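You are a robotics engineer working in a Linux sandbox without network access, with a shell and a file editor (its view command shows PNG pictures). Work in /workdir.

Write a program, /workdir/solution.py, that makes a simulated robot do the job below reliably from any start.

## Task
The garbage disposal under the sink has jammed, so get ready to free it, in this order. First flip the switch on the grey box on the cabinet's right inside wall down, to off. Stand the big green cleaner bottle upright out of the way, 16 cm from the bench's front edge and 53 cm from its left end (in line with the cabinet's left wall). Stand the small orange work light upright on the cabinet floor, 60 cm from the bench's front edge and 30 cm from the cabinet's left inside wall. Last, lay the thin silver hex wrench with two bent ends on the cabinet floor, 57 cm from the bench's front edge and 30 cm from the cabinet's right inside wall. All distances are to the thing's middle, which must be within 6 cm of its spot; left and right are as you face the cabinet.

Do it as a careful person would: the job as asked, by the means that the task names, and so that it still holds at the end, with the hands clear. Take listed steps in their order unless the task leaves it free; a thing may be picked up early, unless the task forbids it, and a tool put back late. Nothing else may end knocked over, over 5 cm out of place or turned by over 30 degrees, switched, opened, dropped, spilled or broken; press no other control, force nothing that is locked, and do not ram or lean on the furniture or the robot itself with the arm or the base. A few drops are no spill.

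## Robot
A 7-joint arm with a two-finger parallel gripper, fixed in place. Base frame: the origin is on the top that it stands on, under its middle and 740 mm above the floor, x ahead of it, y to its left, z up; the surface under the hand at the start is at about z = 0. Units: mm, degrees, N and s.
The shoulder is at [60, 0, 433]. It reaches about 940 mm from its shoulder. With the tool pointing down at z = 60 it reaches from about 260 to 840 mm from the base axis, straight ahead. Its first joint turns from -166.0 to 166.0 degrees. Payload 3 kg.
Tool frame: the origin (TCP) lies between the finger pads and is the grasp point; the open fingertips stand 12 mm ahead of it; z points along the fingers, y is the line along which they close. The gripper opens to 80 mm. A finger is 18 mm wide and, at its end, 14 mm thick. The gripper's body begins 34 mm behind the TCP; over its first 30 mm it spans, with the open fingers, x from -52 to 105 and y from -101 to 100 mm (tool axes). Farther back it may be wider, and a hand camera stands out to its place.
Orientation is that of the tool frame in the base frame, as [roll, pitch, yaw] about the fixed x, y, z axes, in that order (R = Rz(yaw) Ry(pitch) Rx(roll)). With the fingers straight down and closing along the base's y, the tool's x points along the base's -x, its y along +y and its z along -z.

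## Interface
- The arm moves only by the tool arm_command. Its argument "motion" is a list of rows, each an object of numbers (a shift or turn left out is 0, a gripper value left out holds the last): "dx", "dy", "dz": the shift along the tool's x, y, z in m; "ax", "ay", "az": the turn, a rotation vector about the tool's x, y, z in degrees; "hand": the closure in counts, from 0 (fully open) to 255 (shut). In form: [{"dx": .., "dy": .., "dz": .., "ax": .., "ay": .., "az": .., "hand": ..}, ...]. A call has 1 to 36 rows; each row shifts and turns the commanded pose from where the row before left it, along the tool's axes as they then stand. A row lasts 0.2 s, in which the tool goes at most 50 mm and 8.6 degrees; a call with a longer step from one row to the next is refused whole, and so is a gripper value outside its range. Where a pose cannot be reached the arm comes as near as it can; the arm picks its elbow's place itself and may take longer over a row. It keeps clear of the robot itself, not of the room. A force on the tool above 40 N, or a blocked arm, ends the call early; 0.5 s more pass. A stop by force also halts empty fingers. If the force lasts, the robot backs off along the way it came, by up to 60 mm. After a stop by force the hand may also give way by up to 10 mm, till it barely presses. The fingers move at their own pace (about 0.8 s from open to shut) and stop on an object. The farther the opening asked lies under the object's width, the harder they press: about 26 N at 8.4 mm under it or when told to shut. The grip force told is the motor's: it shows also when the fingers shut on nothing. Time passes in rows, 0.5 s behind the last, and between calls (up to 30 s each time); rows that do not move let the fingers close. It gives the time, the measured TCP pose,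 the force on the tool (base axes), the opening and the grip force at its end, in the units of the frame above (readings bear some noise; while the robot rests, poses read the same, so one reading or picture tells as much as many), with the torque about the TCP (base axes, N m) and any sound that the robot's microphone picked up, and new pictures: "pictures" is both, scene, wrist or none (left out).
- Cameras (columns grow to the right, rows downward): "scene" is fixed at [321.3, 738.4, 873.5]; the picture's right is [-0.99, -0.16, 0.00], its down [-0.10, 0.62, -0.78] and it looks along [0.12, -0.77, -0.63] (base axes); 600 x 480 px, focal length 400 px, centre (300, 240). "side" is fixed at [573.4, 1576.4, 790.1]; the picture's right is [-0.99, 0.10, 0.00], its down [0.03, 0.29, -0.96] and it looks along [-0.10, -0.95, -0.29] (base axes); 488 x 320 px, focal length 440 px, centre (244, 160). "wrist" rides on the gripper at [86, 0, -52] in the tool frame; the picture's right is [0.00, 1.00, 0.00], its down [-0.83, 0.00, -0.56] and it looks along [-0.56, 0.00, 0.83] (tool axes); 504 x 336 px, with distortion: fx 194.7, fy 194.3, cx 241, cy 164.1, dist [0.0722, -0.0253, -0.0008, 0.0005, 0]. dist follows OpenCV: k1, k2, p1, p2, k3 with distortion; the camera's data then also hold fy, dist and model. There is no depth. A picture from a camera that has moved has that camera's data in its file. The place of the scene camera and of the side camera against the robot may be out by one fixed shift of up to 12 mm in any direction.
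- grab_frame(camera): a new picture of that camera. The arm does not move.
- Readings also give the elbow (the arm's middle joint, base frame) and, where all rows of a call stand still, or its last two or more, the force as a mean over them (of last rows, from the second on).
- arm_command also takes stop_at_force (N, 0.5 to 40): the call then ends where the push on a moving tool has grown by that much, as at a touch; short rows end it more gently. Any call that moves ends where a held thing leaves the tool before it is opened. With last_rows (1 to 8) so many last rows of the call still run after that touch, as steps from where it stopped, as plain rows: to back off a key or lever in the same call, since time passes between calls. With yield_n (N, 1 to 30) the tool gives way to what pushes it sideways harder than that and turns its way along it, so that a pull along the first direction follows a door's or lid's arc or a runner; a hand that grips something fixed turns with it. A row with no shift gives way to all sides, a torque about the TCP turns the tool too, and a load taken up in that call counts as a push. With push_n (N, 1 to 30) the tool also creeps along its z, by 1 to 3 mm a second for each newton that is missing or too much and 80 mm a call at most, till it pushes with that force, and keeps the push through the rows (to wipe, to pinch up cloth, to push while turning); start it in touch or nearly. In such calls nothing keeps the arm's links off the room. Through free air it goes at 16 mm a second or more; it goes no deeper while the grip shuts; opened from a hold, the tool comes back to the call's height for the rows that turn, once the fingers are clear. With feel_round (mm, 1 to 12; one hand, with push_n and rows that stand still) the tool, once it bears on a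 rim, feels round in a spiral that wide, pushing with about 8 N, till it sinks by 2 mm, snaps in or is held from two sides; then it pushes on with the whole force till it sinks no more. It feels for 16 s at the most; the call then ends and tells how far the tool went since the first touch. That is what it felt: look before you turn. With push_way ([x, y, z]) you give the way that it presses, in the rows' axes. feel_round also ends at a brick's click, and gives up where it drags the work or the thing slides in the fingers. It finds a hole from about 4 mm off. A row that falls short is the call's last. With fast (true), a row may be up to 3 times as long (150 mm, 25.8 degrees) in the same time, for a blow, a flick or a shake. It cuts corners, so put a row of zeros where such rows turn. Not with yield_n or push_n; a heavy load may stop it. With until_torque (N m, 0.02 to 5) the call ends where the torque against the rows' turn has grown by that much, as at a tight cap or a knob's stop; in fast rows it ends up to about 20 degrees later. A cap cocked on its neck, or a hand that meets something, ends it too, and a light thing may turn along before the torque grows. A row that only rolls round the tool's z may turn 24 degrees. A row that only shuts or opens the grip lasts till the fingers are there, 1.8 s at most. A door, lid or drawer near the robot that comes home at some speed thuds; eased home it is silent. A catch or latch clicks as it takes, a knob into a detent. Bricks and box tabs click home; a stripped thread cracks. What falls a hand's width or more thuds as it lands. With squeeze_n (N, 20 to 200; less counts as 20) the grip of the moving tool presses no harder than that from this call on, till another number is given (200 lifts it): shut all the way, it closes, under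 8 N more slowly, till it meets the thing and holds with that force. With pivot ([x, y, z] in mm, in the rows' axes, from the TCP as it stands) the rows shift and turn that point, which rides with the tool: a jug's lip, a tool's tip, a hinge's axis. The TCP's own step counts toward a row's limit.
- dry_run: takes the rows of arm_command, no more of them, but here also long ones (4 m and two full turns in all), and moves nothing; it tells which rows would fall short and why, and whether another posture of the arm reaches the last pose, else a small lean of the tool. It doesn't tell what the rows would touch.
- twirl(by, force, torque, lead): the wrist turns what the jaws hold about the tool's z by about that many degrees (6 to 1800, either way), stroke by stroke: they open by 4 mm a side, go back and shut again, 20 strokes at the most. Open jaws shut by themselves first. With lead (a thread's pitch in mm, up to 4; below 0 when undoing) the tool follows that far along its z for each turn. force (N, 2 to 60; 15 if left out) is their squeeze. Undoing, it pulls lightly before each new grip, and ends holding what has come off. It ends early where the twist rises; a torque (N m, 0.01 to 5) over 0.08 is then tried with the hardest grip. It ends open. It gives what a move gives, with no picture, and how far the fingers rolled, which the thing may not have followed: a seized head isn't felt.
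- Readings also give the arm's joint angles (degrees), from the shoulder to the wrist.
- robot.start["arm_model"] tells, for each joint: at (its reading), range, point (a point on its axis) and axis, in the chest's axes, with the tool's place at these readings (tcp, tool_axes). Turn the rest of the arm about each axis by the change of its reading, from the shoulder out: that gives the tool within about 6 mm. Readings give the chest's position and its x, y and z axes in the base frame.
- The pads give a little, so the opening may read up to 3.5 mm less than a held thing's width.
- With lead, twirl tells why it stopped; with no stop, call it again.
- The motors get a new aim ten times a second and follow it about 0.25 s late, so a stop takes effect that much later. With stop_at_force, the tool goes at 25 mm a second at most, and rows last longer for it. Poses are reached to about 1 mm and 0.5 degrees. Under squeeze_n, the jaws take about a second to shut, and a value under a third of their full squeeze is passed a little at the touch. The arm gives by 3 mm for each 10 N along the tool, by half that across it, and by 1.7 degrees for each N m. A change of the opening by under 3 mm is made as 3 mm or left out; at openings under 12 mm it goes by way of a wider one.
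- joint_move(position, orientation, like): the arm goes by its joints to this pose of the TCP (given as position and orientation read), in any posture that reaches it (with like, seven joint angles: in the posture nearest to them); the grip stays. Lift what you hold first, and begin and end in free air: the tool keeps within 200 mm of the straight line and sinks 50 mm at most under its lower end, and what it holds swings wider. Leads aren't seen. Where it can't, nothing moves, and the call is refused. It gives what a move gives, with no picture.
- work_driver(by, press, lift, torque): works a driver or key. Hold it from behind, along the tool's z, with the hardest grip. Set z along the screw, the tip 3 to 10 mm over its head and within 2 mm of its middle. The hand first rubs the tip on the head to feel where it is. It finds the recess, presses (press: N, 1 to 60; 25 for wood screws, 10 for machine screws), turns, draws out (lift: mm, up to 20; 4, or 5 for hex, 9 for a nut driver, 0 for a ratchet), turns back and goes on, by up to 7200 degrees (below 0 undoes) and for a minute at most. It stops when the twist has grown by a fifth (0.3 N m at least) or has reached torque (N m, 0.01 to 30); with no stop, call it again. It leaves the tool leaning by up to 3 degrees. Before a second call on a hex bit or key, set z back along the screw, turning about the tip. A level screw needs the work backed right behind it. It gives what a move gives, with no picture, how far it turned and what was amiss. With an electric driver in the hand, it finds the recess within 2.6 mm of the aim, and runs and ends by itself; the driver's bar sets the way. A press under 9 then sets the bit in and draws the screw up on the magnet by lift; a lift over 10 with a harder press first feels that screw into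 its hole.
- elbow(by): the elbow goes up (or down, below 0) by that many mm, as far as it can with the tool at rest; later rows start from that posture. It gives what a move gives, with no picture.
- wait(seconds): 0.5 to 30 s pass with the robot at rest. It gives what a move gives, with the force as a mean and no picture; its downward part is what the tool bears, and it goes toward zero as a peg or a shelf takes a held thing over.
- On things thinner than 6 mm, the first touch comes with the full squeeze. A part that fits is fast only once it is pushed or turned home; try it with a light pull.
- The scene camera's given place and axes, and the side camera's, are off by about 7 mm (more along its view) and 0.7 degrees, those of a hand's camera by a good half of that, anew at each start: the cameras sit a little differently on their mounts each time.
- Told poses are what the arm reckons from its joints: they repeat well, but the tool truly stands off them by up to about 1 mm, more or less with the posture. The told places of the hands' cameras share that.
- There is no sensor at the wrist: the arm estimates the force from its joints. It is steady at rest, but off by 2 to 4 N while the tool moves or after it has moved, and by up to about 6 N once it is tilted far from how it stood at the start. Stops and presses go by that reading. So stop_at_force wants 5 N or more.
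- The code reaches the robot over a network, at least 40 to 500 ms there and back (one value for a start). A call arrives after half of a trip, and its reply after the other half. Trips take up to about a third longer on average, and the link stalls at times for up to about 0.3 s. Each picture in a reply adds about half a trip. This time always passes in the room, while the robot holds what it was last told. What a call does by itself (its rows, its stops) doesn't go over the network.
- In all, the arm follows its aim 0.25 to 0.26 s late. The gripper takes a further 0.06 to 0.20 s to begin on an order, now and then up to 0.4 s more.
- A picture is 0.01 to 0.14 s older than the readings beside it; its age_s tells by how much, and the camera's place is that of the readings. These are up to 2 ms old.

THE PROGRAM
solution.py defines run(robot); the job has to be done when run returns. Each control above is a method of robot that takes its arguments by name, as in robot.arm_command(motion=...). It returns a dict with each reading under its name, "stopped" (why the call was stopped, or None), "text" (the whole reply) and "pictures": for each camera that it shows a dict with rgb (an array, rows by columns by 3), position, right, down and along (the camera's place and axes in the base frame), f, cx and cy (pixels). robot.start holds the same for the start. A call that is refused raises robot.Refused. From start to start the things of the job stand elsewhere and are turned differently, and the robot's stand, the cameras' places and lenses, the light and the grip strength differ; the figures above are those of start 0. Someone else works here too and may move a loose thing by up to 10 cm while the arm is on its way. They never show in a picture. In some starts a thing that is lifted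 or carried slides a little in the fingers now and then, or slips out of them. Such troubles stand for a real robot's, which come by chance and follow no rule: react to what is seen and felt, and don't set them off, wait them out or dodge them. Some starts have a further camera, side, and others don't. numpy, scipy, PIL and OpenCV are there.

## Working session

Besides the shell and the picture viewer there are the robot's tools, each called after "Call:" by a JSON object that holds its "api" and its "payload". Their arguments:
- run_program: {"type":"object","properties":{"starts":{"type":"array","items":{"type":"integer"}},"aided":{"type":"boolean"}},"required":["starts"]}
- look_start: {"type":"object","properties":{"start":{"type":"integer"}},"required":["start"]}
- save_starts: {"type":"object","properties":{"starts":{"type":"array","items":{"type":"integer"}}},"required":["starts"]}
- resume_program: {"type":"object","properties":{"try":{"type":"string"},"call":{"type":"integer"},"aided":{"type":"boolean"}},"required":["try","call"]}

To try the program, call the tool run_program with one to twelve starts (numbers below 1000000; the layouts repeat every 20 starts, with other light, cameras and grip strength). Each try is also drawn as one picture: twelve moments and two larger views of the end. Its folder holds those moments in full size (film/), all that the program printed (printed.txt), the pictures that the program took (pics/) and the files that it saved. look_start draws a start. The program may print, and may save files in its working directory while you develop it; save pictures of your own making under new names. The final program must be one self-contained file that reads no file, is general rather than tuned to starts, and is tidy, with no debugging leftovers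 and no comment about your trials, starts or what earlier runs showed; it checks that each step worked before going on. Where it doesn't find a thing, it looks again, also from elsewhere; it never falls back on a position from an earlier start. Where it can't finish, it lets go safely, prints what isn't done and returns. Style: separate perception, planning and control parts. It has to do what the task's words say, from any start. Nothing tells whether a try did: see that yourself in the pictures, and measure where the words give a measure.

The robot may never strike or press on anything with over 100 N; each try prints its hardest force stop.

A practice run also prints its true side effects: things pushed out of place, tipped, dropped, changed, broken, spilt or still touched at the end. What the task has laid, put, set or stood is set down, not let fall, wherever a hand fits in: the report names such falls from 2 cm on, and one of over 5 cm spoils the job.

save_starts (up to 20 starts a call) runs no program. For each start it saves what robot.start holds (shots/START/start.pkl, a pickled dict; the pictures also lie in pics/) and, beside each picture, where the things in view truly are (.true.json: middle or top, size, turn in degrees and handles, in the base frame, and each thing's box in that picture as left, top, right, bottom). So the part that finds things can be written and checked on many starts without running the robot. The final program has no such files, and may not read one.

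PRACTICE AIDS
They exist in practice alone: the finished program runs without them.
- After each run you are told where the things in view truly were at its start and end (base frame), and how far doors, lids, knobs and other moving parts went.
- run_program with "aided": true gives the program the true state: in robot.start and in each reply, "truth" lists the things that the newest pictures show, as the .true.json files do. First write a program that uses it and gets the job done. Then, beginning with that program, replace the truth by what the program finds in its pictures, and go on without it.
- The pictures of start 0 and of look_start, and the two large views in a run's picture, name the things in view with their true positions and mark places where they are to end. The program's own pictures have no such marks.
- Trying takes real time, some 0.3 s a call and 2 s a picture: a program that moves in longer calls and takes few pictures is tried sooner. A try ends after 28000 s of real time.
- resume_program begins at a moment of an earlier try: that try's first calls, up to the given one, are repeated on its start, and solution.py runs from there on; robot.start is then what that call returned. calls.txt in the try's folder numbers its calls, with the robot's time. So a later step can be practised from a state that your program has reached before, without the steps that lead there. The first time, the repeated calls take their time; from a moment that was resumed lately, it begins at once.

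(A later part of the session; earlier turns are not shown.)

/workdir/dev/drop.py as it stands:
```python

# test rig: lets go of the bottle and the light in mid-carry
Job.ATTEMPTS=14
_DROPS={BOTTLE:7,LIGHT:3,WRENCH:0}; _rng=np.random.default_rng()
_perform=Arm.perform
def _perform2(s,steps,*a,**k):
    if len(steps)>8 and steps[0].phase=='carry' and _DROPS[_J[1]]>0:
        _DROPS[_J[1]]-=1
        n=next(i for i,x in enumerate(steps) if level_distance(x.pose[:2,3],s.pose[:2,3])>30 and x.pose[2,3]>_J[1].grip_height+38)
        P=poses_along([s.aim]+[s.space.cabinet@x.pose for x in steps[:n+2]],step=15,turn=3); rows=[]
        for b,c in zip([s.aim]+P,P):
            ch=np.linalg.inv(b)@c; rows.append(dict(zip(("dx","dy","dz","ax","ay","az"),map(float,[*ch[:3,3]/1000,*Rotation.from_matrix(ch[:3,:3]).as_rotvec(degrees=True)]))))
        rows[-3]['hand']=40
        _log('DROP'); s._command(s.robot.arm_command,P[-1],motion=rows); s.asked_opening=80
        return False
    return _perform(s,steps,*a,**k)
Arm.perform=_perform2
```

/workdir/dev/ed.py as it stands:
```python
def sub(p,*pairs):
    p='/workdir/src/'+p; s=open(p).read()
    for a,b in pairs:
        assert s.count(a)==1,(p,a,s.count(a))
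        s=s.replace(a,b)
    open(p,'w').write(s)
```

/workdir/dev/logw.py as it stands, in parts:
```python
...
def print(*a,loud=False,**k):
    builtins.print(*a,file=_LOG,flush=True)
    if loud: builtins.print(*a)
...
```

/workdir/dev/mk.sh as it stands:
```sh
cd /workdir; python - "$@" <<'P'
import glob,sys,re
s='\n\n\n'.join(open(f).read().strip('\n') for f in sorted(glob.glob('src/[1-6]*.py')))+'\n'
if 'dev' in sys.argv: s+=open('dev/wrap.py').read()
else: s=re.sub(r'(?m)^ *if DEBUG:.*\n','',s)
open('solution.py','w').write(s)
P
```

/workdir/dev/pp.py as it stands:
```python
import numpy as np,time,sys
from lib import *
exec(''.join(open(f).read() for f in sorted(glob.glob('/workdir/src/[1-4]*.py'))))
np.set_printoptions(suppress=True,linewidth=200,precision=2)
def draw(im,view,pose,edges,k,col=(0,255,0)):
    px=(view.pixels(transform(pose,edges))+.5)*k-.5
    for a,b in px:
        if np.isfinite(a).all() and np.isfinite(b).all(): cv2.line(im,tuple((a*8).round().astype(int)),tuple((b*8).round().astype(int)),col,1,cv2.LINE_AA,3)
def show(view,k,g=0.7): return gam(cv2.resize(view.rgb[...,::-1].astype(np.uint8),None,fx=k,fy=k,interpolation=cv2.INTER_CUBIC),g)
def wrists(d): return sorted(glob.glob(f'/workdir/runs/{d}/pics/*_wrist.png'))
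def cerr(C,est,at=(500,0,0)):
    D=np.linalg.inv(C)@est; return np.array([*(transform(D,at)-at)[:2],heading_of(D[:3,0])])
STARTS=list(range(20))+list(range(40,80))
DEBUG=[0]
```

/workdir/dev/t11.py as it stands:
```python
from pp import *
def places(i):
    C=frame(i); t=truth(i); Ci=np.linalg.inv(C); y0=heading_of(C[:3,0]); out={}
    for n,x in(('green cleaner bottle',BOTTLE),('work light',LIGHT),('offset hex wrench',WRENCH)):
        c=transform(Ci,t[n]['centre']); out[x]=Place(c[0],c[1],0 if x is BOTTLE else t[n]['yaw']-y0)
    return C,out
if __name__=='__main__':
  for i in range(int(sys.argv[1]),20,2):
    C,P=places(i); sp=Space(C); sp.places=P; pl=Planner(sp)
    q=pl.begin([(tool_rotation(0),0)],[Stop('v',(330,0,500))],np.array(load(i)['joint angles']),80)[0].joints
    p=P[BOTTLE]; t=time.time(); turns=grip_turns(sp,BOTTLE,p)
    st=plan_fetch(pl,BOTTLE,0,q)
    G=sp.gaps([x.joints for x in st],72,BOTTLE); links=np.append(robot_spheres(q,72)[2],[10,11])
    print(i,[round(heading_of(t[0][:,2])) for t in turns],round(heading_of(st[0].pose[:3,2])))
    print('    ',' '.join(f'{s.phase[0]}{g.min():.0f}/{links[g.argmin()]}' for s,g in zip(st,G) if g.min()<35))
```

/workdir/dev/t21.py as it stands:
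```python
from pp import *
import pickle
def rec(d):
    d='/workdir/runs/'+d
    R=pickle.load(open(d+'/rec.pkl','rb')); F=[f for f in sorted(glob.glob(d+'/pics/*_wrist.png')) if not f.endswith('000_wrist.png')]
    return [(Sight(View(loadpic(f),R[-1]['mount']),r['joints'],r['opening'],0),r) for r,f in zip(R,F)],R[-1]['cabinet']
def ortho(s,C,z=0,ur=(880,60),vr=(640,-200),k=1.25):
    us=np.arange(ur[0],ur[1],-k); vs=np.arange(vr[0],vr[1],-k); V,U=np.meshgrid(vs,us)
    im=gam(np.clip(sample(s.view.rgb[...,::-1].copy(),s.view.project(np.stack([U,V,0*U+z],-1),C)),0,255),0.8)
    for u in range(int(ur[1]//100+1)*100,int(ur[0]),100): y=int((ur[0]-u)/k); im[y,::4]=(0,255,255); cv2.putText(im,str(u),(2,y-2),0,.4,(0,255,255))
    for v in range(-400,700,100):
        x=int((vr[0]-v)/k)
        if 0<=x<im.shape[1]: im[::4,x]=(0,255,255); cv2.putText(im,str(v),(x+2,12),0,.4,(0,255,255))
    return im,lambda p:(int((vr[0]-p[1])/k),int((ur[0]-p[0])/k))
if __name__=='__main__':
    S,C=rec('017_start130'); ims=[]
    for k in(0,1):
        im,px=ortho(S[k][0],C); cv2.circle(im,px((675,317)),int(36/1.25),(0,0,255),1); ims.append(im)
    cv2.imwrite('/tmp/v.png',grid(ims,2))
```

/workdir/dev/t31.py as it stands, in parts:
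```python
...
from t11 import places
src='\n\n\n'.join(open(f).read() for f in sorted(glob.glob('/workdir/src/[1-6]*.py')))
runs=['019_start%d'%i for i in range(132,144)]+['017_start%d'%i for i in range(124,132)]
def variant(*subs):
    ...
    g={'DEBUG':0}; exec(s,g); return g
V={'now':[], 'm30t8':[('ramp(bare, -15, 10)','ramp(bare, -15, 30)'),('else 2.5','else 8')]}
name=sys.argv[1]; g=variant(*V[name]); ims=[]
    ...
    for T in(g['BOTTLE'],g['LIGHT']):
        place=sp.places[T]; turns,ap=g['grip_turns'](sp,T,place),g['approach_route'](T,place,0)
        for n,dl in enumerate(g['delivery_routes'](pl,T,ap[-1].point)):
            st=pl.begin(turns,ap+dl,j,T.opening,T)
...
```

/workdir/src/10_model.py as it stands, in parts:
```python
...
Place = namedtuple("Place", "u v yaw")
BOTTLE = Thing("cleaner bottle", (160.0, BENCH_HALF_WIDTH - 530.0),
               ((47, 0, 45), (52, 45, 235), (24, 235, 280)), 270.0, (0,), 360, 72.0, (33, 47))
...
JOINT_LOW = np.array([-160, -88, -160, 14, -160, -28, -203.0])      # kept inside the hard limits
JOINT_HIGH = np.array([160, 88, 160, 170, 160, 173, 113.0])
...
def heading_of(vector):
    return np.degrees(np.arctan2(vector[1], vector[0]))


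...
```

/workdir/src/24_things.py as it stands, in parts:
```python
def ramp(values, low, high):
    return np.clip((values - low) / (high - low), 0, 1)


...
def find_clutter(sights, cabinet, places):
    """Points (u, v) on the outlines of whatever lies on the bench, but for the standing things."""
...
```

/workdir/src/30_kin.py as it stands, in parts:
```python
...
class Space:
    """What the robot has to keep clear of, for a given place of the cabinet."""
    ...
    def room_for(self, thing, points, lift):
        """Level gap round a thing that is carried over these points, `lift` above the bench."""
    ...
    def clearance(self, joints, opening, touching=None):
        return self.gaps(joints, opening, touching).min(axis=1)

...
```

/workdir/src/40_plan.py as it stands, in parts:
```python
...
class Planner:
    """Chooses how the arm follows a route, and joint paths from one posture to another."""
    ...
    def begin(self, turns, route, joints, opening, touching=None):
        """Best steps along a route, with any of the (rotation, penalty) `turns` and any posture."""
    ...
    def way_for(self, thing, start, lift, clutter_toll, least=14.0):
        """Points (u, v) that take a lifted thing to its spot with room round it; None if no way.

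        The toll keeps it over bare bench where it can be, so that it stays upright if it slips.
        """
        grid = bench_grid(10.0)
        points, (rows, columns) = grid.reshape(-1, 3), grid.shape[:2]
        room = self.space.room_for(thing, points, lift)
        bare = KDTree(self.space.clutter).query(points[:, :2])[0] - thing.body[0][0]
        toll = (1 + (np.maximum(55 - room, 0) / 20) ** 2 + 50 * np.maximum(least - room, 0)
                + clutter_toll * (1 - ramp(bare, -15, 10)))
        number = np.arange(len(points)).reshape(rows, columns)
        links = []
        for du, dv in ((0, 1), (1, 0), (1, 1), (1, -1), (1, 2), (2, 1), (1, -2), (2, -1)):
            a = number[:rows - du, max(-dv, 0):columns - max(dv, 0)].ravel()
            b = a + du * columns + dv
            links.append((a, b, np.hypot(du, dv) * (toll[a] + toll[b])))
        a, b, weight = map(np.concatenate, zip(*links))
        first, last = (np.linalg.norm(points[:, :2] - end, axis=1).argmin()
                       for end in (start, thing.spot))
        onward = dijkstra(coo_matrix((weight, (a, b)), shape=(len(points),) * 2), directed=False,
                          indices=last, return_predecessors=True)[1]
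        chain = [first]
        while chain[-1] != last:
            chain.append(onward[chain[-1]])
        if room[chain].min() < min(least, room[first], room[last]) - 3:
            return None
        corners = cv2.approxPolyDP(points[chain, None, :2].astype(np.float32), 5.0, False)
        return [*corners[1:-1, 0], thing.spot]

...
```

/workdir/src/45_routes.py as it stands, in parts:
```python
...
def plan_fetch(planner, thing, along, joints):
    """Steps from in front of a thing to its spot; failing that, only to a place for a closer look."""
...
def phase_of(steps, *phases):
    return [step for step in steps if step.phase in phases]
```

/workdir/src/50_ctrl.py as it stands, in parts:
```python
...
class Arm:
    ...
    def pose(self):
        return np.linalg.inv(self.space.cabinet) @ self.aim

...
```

View /tmp/v_m30t8.png

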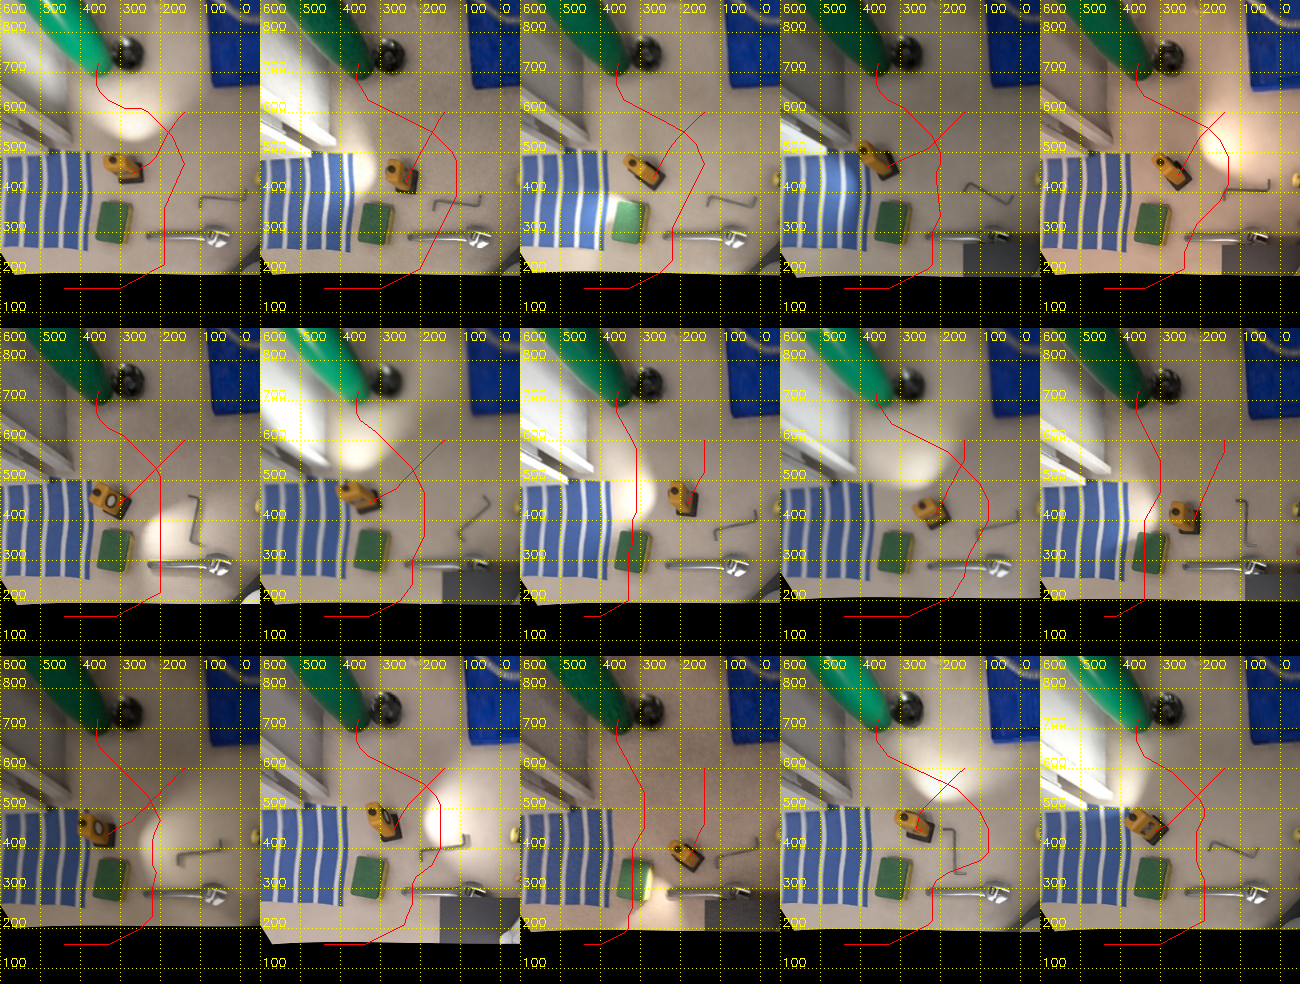

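```bash
cd /workdir/dev; export OMP_NUM_THREADS=1; cat > t32.py <<'E'
import re,sys,glob
from t21 import *
from t11 import places
src='\n\n\n'.join(open(f).read() for f in sorted(glob.glob('/workdir/src/[1-6]*.py')))
runs=['019_start%d'%i for i in range(132,144)]+['017_start%d'%i for i in range(124,132)]
data=[]
for d in runs:
    S,C=rec(d); P=places(int(d[-3:])%20)[1]
    data.append((d,C,P,find_clutter([S[0][0],S[1][0]],C,P),S[1][1]['joints']))
def variant(*subs):
    s=src
    for a,b in subs:
        assert a in s,a
        s=s.replace(a,b)
    g={'DEBUG':0}; exec(s,g); return g
def near(k,R): return ('                + clutter_toll','                + %s*np.maximum(%s-np.linalg.norm(points[:,:2]-self.space.shoulder,axis=1),0)\n                + clutter_toll'%(k,R))
R=lambda a,b:('ramp(bare, -15, 10)','ramp(bare, %d, %d)'%(a,b))
T=lambda t:('else 2.5','else %s'%t)
V={'now':[], 'a':[R(0,30),T(5)],'b':[R(-5,30),T(6)],'c':[R(-15,30),T(8),near(.05,380)],'d':[R(-5,30),T(6),near(.05,380)],'e':[R(-45,35),T(14)],'f':[R(-5,30),T(6),near(.08,350)],'g':[R(-5,30),T(6),near(.04,420)]}
for name in sys.argv[1:]:
    g=variant(*V[name]); out=[]
    for d,C,P,cl,j in data:
        sp=g['Space'](C); sp.places={g[k]:g['Place'](*P[globals()[k]]) for k in('BOTTLE','LIGHT','WRENCH')}; sp.clutter=cl; sp.switch=np.array([600,-389,296.])
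        B=g['BOTTLE']; pl=g['Planner'](sp); place=sp.places[B]
        turns,ap=g['grip_turns'](sp,B,place),g['approach_route'](B,place,0)
        for n,dl in enumerate(g['delivery_routes'](pl,B,ap[-1].point)):
            st=pl.begin(turns,ap+dl,j,B.opening,B)
            if st: break
        w=np.array([s.pose[:2,3] for s in st if s.phase=='carry'])
        L=np.r_[0,np.cumsum(np.linalg.norm(np.diff(w,axis=0),axis=1))]
        at=lambda s:np.stack([np.interp(s,L,w[:,0]),np.interp(s,L,w[:,1])],-1)
        bare=KDTree(cl).query(at(np.arange(0,L[-1],5.)))[0]
        out.append([*np.linalg.norm(at([20,35,50,70,100])-(740,280),axis=1),L[-1],5*(bare<40).sum(),5*(bare<55).sum(),n,sum(s.swivel for s in st),sp.clearance([s.joints for s in st],72,B).min(),sp.room_for(B,np.c_[w,0*w[:,0]],40).min()])
    print(name,np.mean(out,0).round(1),'\n   ',np.min(out,0).round(),'\n   ',np.max(out,0).round(),flush=True)
E
python t32.py now a b c > o1.txt & python t32.py d e f g > o2.txt; wait; cat o1.txt o2.txt
```

```text
now [ 80.4  85.1  89.6  96.6 108.3 796.   91.  193.8   0.    2.6  15.2  33.1] 
    [ 72.  72.  74.  82.  95. 633.   0.  75.   0.   0.  12.  33.] 
    [ 82.  88.  94. 103. 120. 972. 190. 345.   0.   7.  16.  33.]
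a [ 87.1  94.8 103.1 110.1 120.6 828.6 101.5 146.5   0.    5.5  14.8  27.8] 
    [ 82.  89.  90.  96. 108. 657.   0.   0.   0.   0.  12.  22.] 
    [  88.   96.  105.  112.  127. 1025.  190.  270.    0.   13.   16.   33.]
b [ 87.3  95.1 103.2 110.  120.6 830.4  92.  140.8   0.    5.6  14.8  27.1] 
    [ 86.  89.  90.  96. 108. 657.   0.   0.   0.   0.  12.  19.] 
    [  88.   96.  105.  112.  127. 1031.  190.  260.    0.   13.   16.   28.]
c [ 87.3  95.1 103.2 110.1 121.5 772.5 116.5 172.8   0.    5.5  14.8  25.1] 
    [ 86.  89.  90.  96. 108. 658.   0.   0.   0.   0.  12.  15.] 
    [ 88.  96. 105. 112. 127. 945. 265. 320.   0.  13.  16.  28.]
d [ 87.3  95.1 103.2 110.3 121.9 747.7 143.2 188.5   0.    5.7  14.8  25.6] 
    [ 86.  89.  90.  96. 108. 657.   0.   0.   0.   0.  12.  16.] 
    [ 88.  96. 105. 112. 127. 918. 290. 330.   0.  13.  16.  28.]
e [ 87.6  95.3 104.  112.6 122.4 836.2  81.5 137.8   0.    6.   14.7  25.2] 
    [ 86.  90.  94. 100. 110. 662.   0.   0.   0.   0.  12.  18.] 
    [  88.   96.  105.  116.  129. 1057.  185.  270.    0.   13.   16.   28.]
f [ 87.3  95.1 103.2 110.1 121.5 775.7 120.8 172.8   0.    5.6  14.8  25.6] 
    [ 86.  89.  90.  96. 108. 657.   0.   0.   0.   0.  12.  18.] 
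    [ 88.  96. 105. 112. 127. 958. 285. 320.   0.  13.  16.  28.]
g [ 87.3  95.1 103.3 110.4 122.6 715.8 161.  211.    0.    5.6  14.8  25.7] 
    [ 86.  90.  92.  99. 115. 602.   0.   0.   0.   0.  12.  18.] 
    [ 88.  96. 105. 112. 127. 852. 310. 345.   0.  13.  16.  28.]
```

```bash
cd /workdir/dev; export OMP_NUM_THREADS=1; python - <<'E'
from ed import sub
sub('/workdir/src/40_plan.py',('ramp(bare, -15, 10)','ramp(bare, 0, 30)'))
sub('/workdir/src/45_routes.py',('else 2.5','else 5'))
E
cat > t33.py <<'E'
from t21 import *
from t11 import places
for d in ['019_start135','019_start136','019_start138','019_start143','017_start124','017_start130','017_start129']:
    S,C=rec(d); P=places(int(d[-3:])%20)[1]; sp=Space(C); sp.places=P; sp.clutter=find_clutter([S[0][0],S[1][0]],C,P); sp.switch=np.array([600,-389,296.])
    st=plan_fetch(Planner(sp),BOTTLE,0,S[1][1]['joints']); st=phase_of(st,'carry')
    print(d,''.join('S' if s.swivel else '.' for s in st)); print('   ',sp.clearance([s.joints for s in st],72,BOTTLE)[:16].round(), np.round([heading_of(s.pose[:3,2]) for s in st[:10]]))
E
python t33.py; cat t17.py
```

```text
019_start135 ........SS......S......SS..S..........S
    [16. 16. 20. 22. 22. 32. 34. 35. 40. 47. 56. 72. 83. 83. 83. 71.] [30. 30. 30. 30. 30. 30. 24. 18. 12.  6.]
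019_start136 ..............SSS....S.S.....S.........S.
    [16. 16. 20. 22. 22. 37. 40. 49. 59. 71. 84. 85. 81. 74. 81. 81.] [30. 30. 30. 30. 30. 30. 30. 24. 18. 12.]
019_start138 .........SS..........S.SS..S..........S
    [15. 15. 20. 22. 22. 32. 34. 34. 33. 41. 49. 58. 68. 79. 79. 80.] [30. 30. 30. 30. 30. 30. 30. 30. 24. 18.]
019_start143 .................SS.S.SS....S...........S.
    [16. 16. 19. 21. 22. 29. 39. 45. 54. 65. 76. 85. 80. 73. 68. 58.] [30. 30. 30. 30. 30. 30. 30. 24. 18. 12.]
017_start124 .........S....S..S.S.........S.
    [16. 16. 20. 22. 22. 32. 32. 32. 41. 44. 55. 61. 64. 75. 79. 72.] [30. 30. 30. 30. 30. 30. 30. 30. 30. 30.]
017_start130 ......S.S.............................S.
    [17. 17. 19. 21. 21. 31. 36. 35. 40. 48. 56. 65. 80. 80. 80. 81.] [29. 29. 29. 29. 29. 29. 29. 29. 29. 23.]
017_start129 ......S........S.........S...........
    [16. 16. 19. 21. 21. 32. 35. 35. 36. 48. 64. 84. 83. 83. 82. 81.] [29. 29. 29. 29. 29. 29. 29. 29. 23. 23.]
from t11 import *
for i in map(int,sys.argv[1:]):
  C,P=places(i); sp=Space(C); sp.places=P; pl=Planner(sp); print(i,sp.shoulder.round(),P[LIGHT])
  q=pl.begin([(tool_rotation(0),0)],[Stop('v',(330,0,500))],np.array(load(i)['joint angles']),80)[0].joints
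  for u in (800,770,745,722,690,660,625):
    out=[]
    for v in (385,370,355,325,290,255):
      if np.hypot(u-722,v-355)>105 or np.hypot(u-800,v-165)<145: out.append(' '*18); continue
      P[BOTTLE]=Place(u,v,0)
      st=plan_fetch(pl,BOTTLE,0,q); ok=st and len(st)>1
      if ok: J=np.array([x.joints for x in st])
      out.append(('h%d/d%d/g%d/s%d'%(heading_of(st[0].pose[:3,2]),round(-np.degrees(np.arcsin(st[0].pose[2,2]))),sp.clearance(J,72,BOTTLE).min(),np.minimum(J-JOINT_LOW,JOINT_HIGH-J).min()) if ok else 'FAIL' if st else 'NONE').ljust(18))
    print(u,*out,flush=True)Traceback (most recent call last):
  File "<stdin>", line 2, in <module>
  File "/workdir/dev/ed.py", line 2, in sub
    p='/workdir/src/'+p; s=open(p).read()
                           ~~~~^^^
FileNotFoundError: [Errno 2] No such file or directory: '/workdir/src//workdir/src/40_plan.py'
```

```bash
cd /workdir/dev; export OMP_NUM_THREADS=1; python - <<'E'
from ed import sub
sub('40_plan.py',('ramp(bare, -15, 10)','ramp(bare, 0, 30)'))
sub('45_routes.py',('else 2.5','else 5'))
E
python t33.py
```

```text
019_start135 ...S...SSSSSS.SS.....S....S...S........S...
    [15. 15. 21. 25. 25. 28. 28. 23. 21. 28. 38. 50. 61. 72. 83. 83.] [28. 28. 34. 40. 40. 40. 40. 40. 34. 34.]
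019_start136 ..S.....SSS.S.......S.SSS........S.........S
    [16. 16. 19. 21. 21. 21. 21. 23. 23. 32. 43. 55. 68. 83. 85. 83.] [30. 30. 36. 36. 36. 36. 36. 36. 36. 30.]
019_start138 ........SSS..S..SS..S...S.S.S....S.......
    [15. 15. 21. 18. 18. 28. 28. 23. 29. 39. 46. 53. 62. 72. 66. 62.] [28. 28. 34. 34. 34. 40. 40. 40. 34. 28.]
019_start143 ..S......SS.S......S....SSSSSS.............S
    [16. 16. 19. 21. 21. 21. 21. 20. 23. 30. 41. 53. 65. 74. 71. 67.] [30. 30. 36. 36. 36. 36. 36. 36. 36. 36.]
017_start124 ...S...SSS.SS..S....S..SS.SS.....S
    [15. 15. 21. 25. 25. 28. 28. 24. 30. 32. 47. 65. 81. 74. 69. 73.] [28. 28. 34. 40. 40. 40. 40. 40. 40. 34.]
017_start130 ....S...S.S..........SS.SS..S............
    [16. 16. 23. 21. 20. 25. 22. 34. 40. 49. 58. 68. 80. 80. 77. 70.] [29. 29. 35. 35. 35. 35. 35. 35. 29. 23.]
017_start129 .....S.S.....SS.....SS.SS............
    [16. 16. 22. 20. 20. 24. 22. 32. 35. 43. 54. 67. 59. 67. 72. 65.] [29. 29. 35. 35. 35. 35. 35. 35. 29. 23.]
```

```bash
cd /workdir/dev; export OMP_NUM_THREADS=1; cat > t34.py <<'E'
from t21 import *
from t11 import places
for d in sys.argv[1:]:
  S,C=rec(d); P=places(int(d[-3:])%20)[1]; sp=Space(C); sp.places=P; sp.clutter=find_clutter([S[0][0],S[1][0]],C,P); sp.switch=np.array([600,-389,296.]); pl=Planner(sp); q=S[1][1]['joints']; print(d)
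  for u in (700,675,650,625,600):
    out=[]
    for v in (385,370,355,335):
      P[BOTTLE]=Place(u,v,0)
      st=plan_fetch(pl,BOTTLE,0,q); ok=st and len(st)>1
      if ok: J=np.array([x.joints for x in st])
      out.append(('h%d/d%d/g%d/s%d'%(heading_of(st[0].pose[:3,2]),round(-np.degrees(np.arcsin(st[0].pose[2,2]))),sp.clearance(J,72,BOTTLE).min(),np.minimum(J-JOINT_LOW,JOINT_HIGH-J).min()) if ok else 'FAIL' if st else 'NONE').ljust(18))
    print(u,*out,flush=True)
E
python t34.py 019_start135 019_start134 > o1.txt & python t34.py 017_start130 017_start126 > o2.txt; wait; cat o1.txt o2.txt
```

```text
019_start135
700 FAIL               h43/d-6/g21/s0     h35/d-6/g19/s5     h21/d-6/g15/s4    
675 FAIL               h47/d2/g23/s-2     h38/d-6/g22/s2     h25/d2/g22/s7     
650 h67/d2/g11/s-2     h58/d2/g12/s-1     h53/d-6/g19/s0     h34/d-6/g25/s5    
625 h77/d-6/g17/s4     h72/d-6/g19/s1     h71/d-6/g15/s2     h40/d-6/g26/s0    
600 h84/d2/g23/s5      h84/d-6/g25/s5     h79/d-6/g23/s6     h79/d-6/g30/s4    
019_start134
700 h53/d-6/g17/s-1    h46/d-6/g24/s-1    h35/d-6/g19/s5     h21/d-6/g26/s5    
675 h56/d-6/g18/s0     h47/d-6/g23/s1     h40/d-6/g23/s4     h27/d-6/g26/s6    
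650 h67/d2/g11/s1      h65/d2/g17/s-1     h51/d-6/g25/s2     h34/d-6/g28/s6    
625 h75/d2/g18/s4      h72/d2/g22/s3      h71/d-6/g21/s4     h40/d-6/g31/s8    
600 h85/d2/g23/s5      h84/d2/g31/s5      h79/d2/g30/s6      h37/d-6/g29/s6    
017_start130
700 h51/d-6/g16/s-1    h46/d-6/g23/s0     h34/d-6/g21/s7     h22/d2/g22/s8     
675 FAIL               h48/d-6/g19/s0     h39/d-6/g21/s2     h30/d2/g23/s5     
650 h68/d-6/g8/s-2     h59/d-6/g3/s-1     h55/d-6/g7/s-2     h33/d-6/g30/s10   
625 h76/d2/g17/s1      h75/d-6/g24/s-2    h74/d2/g17/s0      h39/d-6/g30/s2    
600 h81/d-6/g21/s4     h81/d-6/g27/s3     h78/d-6/g22/s3     h81/d-6/g25/s4    
017_start126
700 h53/d-6/g17/s-1    h46/d-6/g24/s-1    h35/d-6/g19/s5     h22/d-6/g26/s5    
675 h56/d-6/g19/s0     h47/d-6/g23/s1     h42/d-6/g21/s3     h27/d-6/g27/s6    
650 h68/d2/g7/s2       h59/d-6/g22/s-2    h50/d-6/g21/s4     h34/d-6/g28/s6    
625 h75/d-6/g22/s5     h72/d2/g21/s3      h71/d-6/g20/s4     h70/d2/g25/s2     
600 h85/d2/g23/s5      h84/d2/g29/s5      h79/d2/g29/s6      h73/d2/g30/s4     
```

```bash
cd /workdir/dev; export OMP_NUM_THREADS=1; python - <<'E'
from ed import sub
sub('40_plan.py',('ramp(bare, 0, 30)','ramp(bare, -15, 10)'))
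sub('45_routes.py',('else 5','else 2.5'))
E
python - <<'E'
s=open('t32.py').read()
s=s.replace("for name in sys.argv[1:]:","V.update(h=[R(-10,15),T(5)],i=[R(-10,20),T(5)],j=[R(-15,15),T(6)],k=[R(-5,15),T(4)],l=[R(-15,10),T(6)],m=[R(-10,20),T(6)])\nfor name in sys.argv[1:]:")
s=s.replace("out.append([*np.linalg","out.append([*at([35,70,100])[:,1],*np.linalg")
open('t32.py','w').write(s)
E
python t32.py h i j > o1.txt & python t32.py k l m > o2.txt; wait; cat o1.txt o2.txt
```

```text
h [355.2 338.4 318.9  85.2  91.4  95.  101.  111.  809.2  83.  138.2   0.    3.5  14.9  27.5] 
    [338. 321. 295.  75.  76.  80.  89.  95. 642.   0.   0.   0.   0.  12.  15.] 
    [359. 343. 330.  88.  95.  98. 105. 121. 985. 190. 265.   0.  12.  16.  33.]
i [356.1 340.8 321.4  85.3  92.3  96.8 102.9 112.8 813.4  84.8 142.    0.    3.4  15.   27.7] 
    [343. 322. 298.  78.  81.  85.  89.  98. 644.   0.   0.   0.   0.  12.  20.] 
    [ 359.  347.  333.   88.   95.  101.  107.  122. 1000.  190.  265.    0.   11.   16.   33.]
j [355.1 338.5 319.   85.3  91.3  95.1 101.1 111.  811.2  82.8 138.    0.    3.9  14.9  27.5] 
    [338. 321. 295.  75.  76.  80.  89.  95. 643.   0.   0.   0.   0.  12.  15.] 
    [359. 343. 330.  88.  95.  98. 105. 121. 985. 185. 270.   0.  12.  16.  33.]
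k [355.2 338.4 318.9  85.2  91.4  95.  101.  111.  810.   88.5 140.8   0.    3.4  14.9  27.9] 
    [338. 321. 295.  75.  76.  80.  89.  95. 643.   0.   0.   0.   0.  12.  15.] 
    [359. 343. 330.  88.  95.  98. 105. 121. 984. 190. 270.   0.  12.  16.  33.]
l [349.6 332.2 312.9  83.1  86.4  89.7  96.7 108.2 799.1  84.  170.2   0.    3.   15.1  29.5] 
    [335. 314. 291.  72.  72.  74.  82.  95. 636.   0.  45.   0.   0.  12.  18.] 
    [355. 339. 326.  88.  90.  94. 101. 118. 975. 185. 345.   0.  11.  16.  33.]
m [356.6 342.5 322.7  85.8  92.7  98.1 104.  113.2 815.6  83.  138.    0.    3.8  15.   27.1] 
    [348. 323. 300.  81.  86.  85.  88.  97. 644.   0.   0.   0.   0.  12.  15.] 
    [ 359.  347.  333.   88.   95.  101.  108.  122. 1000.  185.  265.    0.   11.   16.   33.]
```

```bash
cd /workdir/dev; export OMP_NUM_THREADS=1; python - <<'E'
from ed import sub
sub('40_plan.py',('ramp(bare, -15, 10)','ramp(bare, -10, 20)'))
sub('45_routes.py',('else 2.5','else 5'))
E
sed -i 's/_DROPS={BOTTLE:7,LIGHT:3,WRENCH:0}/_DROPS={BOTTLE:2,LIGHT:0,WRENCH:0}/' drop.py; cd ..; sh dev/mk.sh dev; cat dev/drop.py >> solution.py; python -c "import ast;ast.parse(open('solution.py').read())"
```

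```text
(no output)
```

Call:
{"api": "run_program", "payload": {"starts": [130,126,123,135]}}

```text
start 130: the program ran to its end; ended at 256 s after 136 calls; force stops 0; side effects: none; picture: runs/022_start130/film.png
truly, at the start (base frame, mm): green cleaner bottle middle [602.0, 505.0, 138.0], turned 142.0 degrees; bench front strip top [5.0, 150.0, 0.0], turned -90.0 degrees; work light middle [309.0, 460.0, 41.0], turned 46.0 degrees; sink cabinet floor top [480.0, 50.0, 0.0], turned -90.0 degrees; offset hex wrench middle [280.0, 216.0, 3.0], turned 73.0 degrees; white bottle cap middle [602.0, 505.0, 270.0], turned 142.0 degrees
truly, at the end (base frame, mm): disposal switch middle [467.0, -239.0, 294.0], turned to -24.9 degrees (shut -25.0, open 25.0); green cleaner bottle middle [40.0, 581.0, 138.0], turned 97.0 degrees; bench front strip top [5.0, 150.0, 0.0], turned -90.0 degrees; work light middle [477.0, 285.0, 41.0], turned 46.0 degrees; sink cabinet floor top [480.0, 50.0, 0.0], turned -90.0 degrees; offset hex wrench middle [449.0, 4.0, 3.0], turned 73.0 degrees
truly, parts that move: work light button slides from 0 (shut) to 3 (open) mm: -0 at the start, -0 to -0 on the way, -0 at the end; disposal switch turns from -25 (shut) to 25 (open) degrees: 25 at the start, -24.9 to 25 on the way, -24.9 at the end; tank temperature dial turns from -70 (shut) to 70 (open) degrees: 0 at the start, 0 to 0 on the way, 0 at the end; right cabinet door turns from 0 (shut) to 178 (open) degrees: 177 at the start, 177 to 177 on the way, 177 at the end; left cabinet door turns from 0 (shut) to 178 (open) degrees: 177 at the start, 177 to 177 on the way, 177 at the end; strap clasp turns from 0 (shut) to 90 (open) degrees: 0 at the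 start, 0 to 0 on the way, 0 at the end; extinguisher strap turns from 0 (shut) to 115 (open) degrees: 0 at the start, 0 to 0 on the way, 0 at the end; spray bottle trigger turns from 0 (shut) to 20 (open) degrees: -0 at the start, -0 to -0 on the way, -0 at the end
The switch is off and all three things are on their spots.

start 126: the program ran to its end; ended at 280 s after 132 calls; force stops 0; side effects: none; picture: runs/022_start126/film.png
truly, at the start (base frame, mm): green cleaner bottle middle [747.0, -104.0, 138.0], turned 97.0 degrees; work light middle [518.0, 63.0, 41.0], turned -88.0 degrees; sink cabinet floor top [339.0, -339.0, 0.0], turned -135.0 degrees; offset hex wrench middle [348.0, -44.0, 3.0], turned -157.0 degrees
truly, at the end (base frame, mm): disposal switch middle [126.0, -535.0, 294.0], turned to -25.0 degrees (shut -25.0, open 25.0); green cleaner bottle middle [411.0, 350.0, 138.0], turned 50.0 degrees; work light middle [503.0, -173.0, 41.0], turned -88.0 degrees; sink cabinet floor top [339.0, -339.0, 0.0], turned -135.0 degrees; offset hex wrench middle [284.0, -349.0, 3.0], turned -161.0 degrees
truly, parts that move: work light button slides from 0 (shut) to 3 (open) mm: -0 at the start, -0 to -0 on the way, -0 at the end; disposal switch turns from -25 (shut) to 25 (open) degrees: 25 at the start, -25 to 25 on the way, -25 at the end; left cabinet door turns from 0 (shut) to 178 (open) degrees: 177 at the start, 177 to 177 on the way, 177 at the end; tank temperature dial turns from -70 (shut) to 70 (open) degrees: 0 at the start, 0 to 0 on the way, 0 at the end; right cabinet door turns from 0 (shut) to 178 (open) degrees: 177 at the start, 177 to 177 on the way, 177 at the end; strap clasp turns from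 0 (shut) to 90 (open) degrees: 0 at the start, 0 to 0 on the way, 0 at the end; extinguisher strap turns from 0 (shut) to 115 (open) degrees: 0 at the start, 0 to 0 on the way, 0 at the end
The switch is off and all three things are on their spots.

start 123: the program ran to its end; ended at 284 s after 154 calls; force stops 0; side effects: none; picture: runs/022_start123/film.png
truly, at the start (base frame, mm): disposal switch middle [467.0, -289.0, 306.0], turned to 25.0 degrees (shut -25.0, open 25.0); green cleaner bottle middle [602.0, 455.0, 138.0], turned 142.0 degrees; work light middle [327.0, 365.0, 41.0], turned -167.0 degrees; sink cabinet floor top [480.0, 0.0, 0.0], turned -90.0 degrees; offset hex wrench middle [281.0, 236.0, 3.0], turned 97.0 degrees
truly, at the end (base frame, mm): disposal switch middle [467.0, -289.0, 294.0], turned to -24.9 degrees (shut -25.0, open 25.0); green cleaner bottle middle [38.0, 528.0, 138.0], turned 70.0 degrees; work light middle [476.0, 239.0, 41.0], turned -140.0 degrees; sink cabinet floor top [480.0, 0.0, 0.0], turned -90.0 degrees; offset hex wrench middle [450.0, -43.0, 3.0], turned 99.0 degrees
truly, parts that move: disposal switch turns from -25 (shut) to 25 (open) degrees: 25 at the start, -24.9 to 25 on the way, -24.9 at the end; work light button slides from 0 (shut) to 3 (open) mm: -0 at the start, -0 to -0 on the way, -0 at the end; tank temperature dial turns from -70 (shut) to 70 (open) degrees: 0 at the start, 0 to 0 on the way, 0 at the end; right cabinet door turns from 0 (shut) to 178 (open) degrees: 177 at the start, 177 to 177 on the way, 177 at the end; left cabinet door turns from 0 (shut) to 178 (open) degrees: 177 at the start, 177 to 177 on the way, 177 at the end; strap clasp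 turns from 0 (shut) to 90 (open) degrees: 0 at the start, 0 to 0 on the way, 0 at the end; extinguisher strap turns from 0 (shut) to 115 (open) degrees: 0 at the start, 0 to 0 on the way, 0 at the end; spray bottle trigger turns from 0 (shut) to 20 (open) degrees: -0 at the start, -0 to -0 on the way, -0 at the end
The switch is off and all three things are on their spots.

start 135: the program ran to its end; ended at 301 s after 127 calls; force stops 0; side effects: none; picture: runs/022_start135/film.png
truly, at the start (base frame, mm): disposal switch middle [467.0, -289.0, 306.0], turned to 25.0 degrees (shut -25.0, open 25.0); green cleaner bottle middle [602.0, 455.0, 138.0], turned 142.0 degrees; work light middle [344.0, 431.0, 41.0], turned 25.0 degrees; sink cabinet floor top [480.0, 0.0, 0.0], turned -90.0 degrees; offset hex wrench middle [277.0, 178.0, 3.0], turned -121.0 degrees
truly, at the end (base frame, mm): disposal switch middle [467.0, -289.0, 294.0], turned to -24.9 degrees (shut -25.0, open 25.0); green cleaner bottle middle [40.0, 537.0, 138.0], turned 93.0 degrees; work light middle [477.0, 240.0, 41.0], turned 49.0 degrees; sink cabinet floor top [480.0, 0.0, 0.0], turned -90.0 degrees; offset hex wrench middle [448.0, -45.0, 3.0], turned -121.0 degrees
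truly, parts that move: disposal switch turns from -25 (shut) to 25 (open) degrees: 25 at the start, -24.9 to 25 on the way, -24.9 at the end; work light button slides from 0 (shut) to 3 (open) mm: -0 at the start, -0 to -0 on the way, -0 at the end; tank temperature dial turns from -70 (shut) to 70 (open) degrees: 0 at the start, 0 to 0 on the way, 0 at the end; right cabinet door turns from 0 (shut) to 178 (open) degrees: 177 at the start, 177 to 177 on the way, 177 at the end; left cabinet door turns from 0 (shut) to 178 (open) degrees: 177 at the start, 177 to 177 on the way, 177 at the end; strap clasp turns from 0 (shut) to 90 (open) degrees: 0 at the start, 0 to 0 on the way, 0 at the end; extinguisher strap turns from 0 (shut) to 115 (open) degrees: 0 at the start, 0 to 0 on the way, 0 at the end; spray bottle trigger turns from 0 (shut) to 20 (open) degrees: -0 at the start, -0 to -0 on the way, -0 at the end
The switch is off and all three things are on their spots.
```

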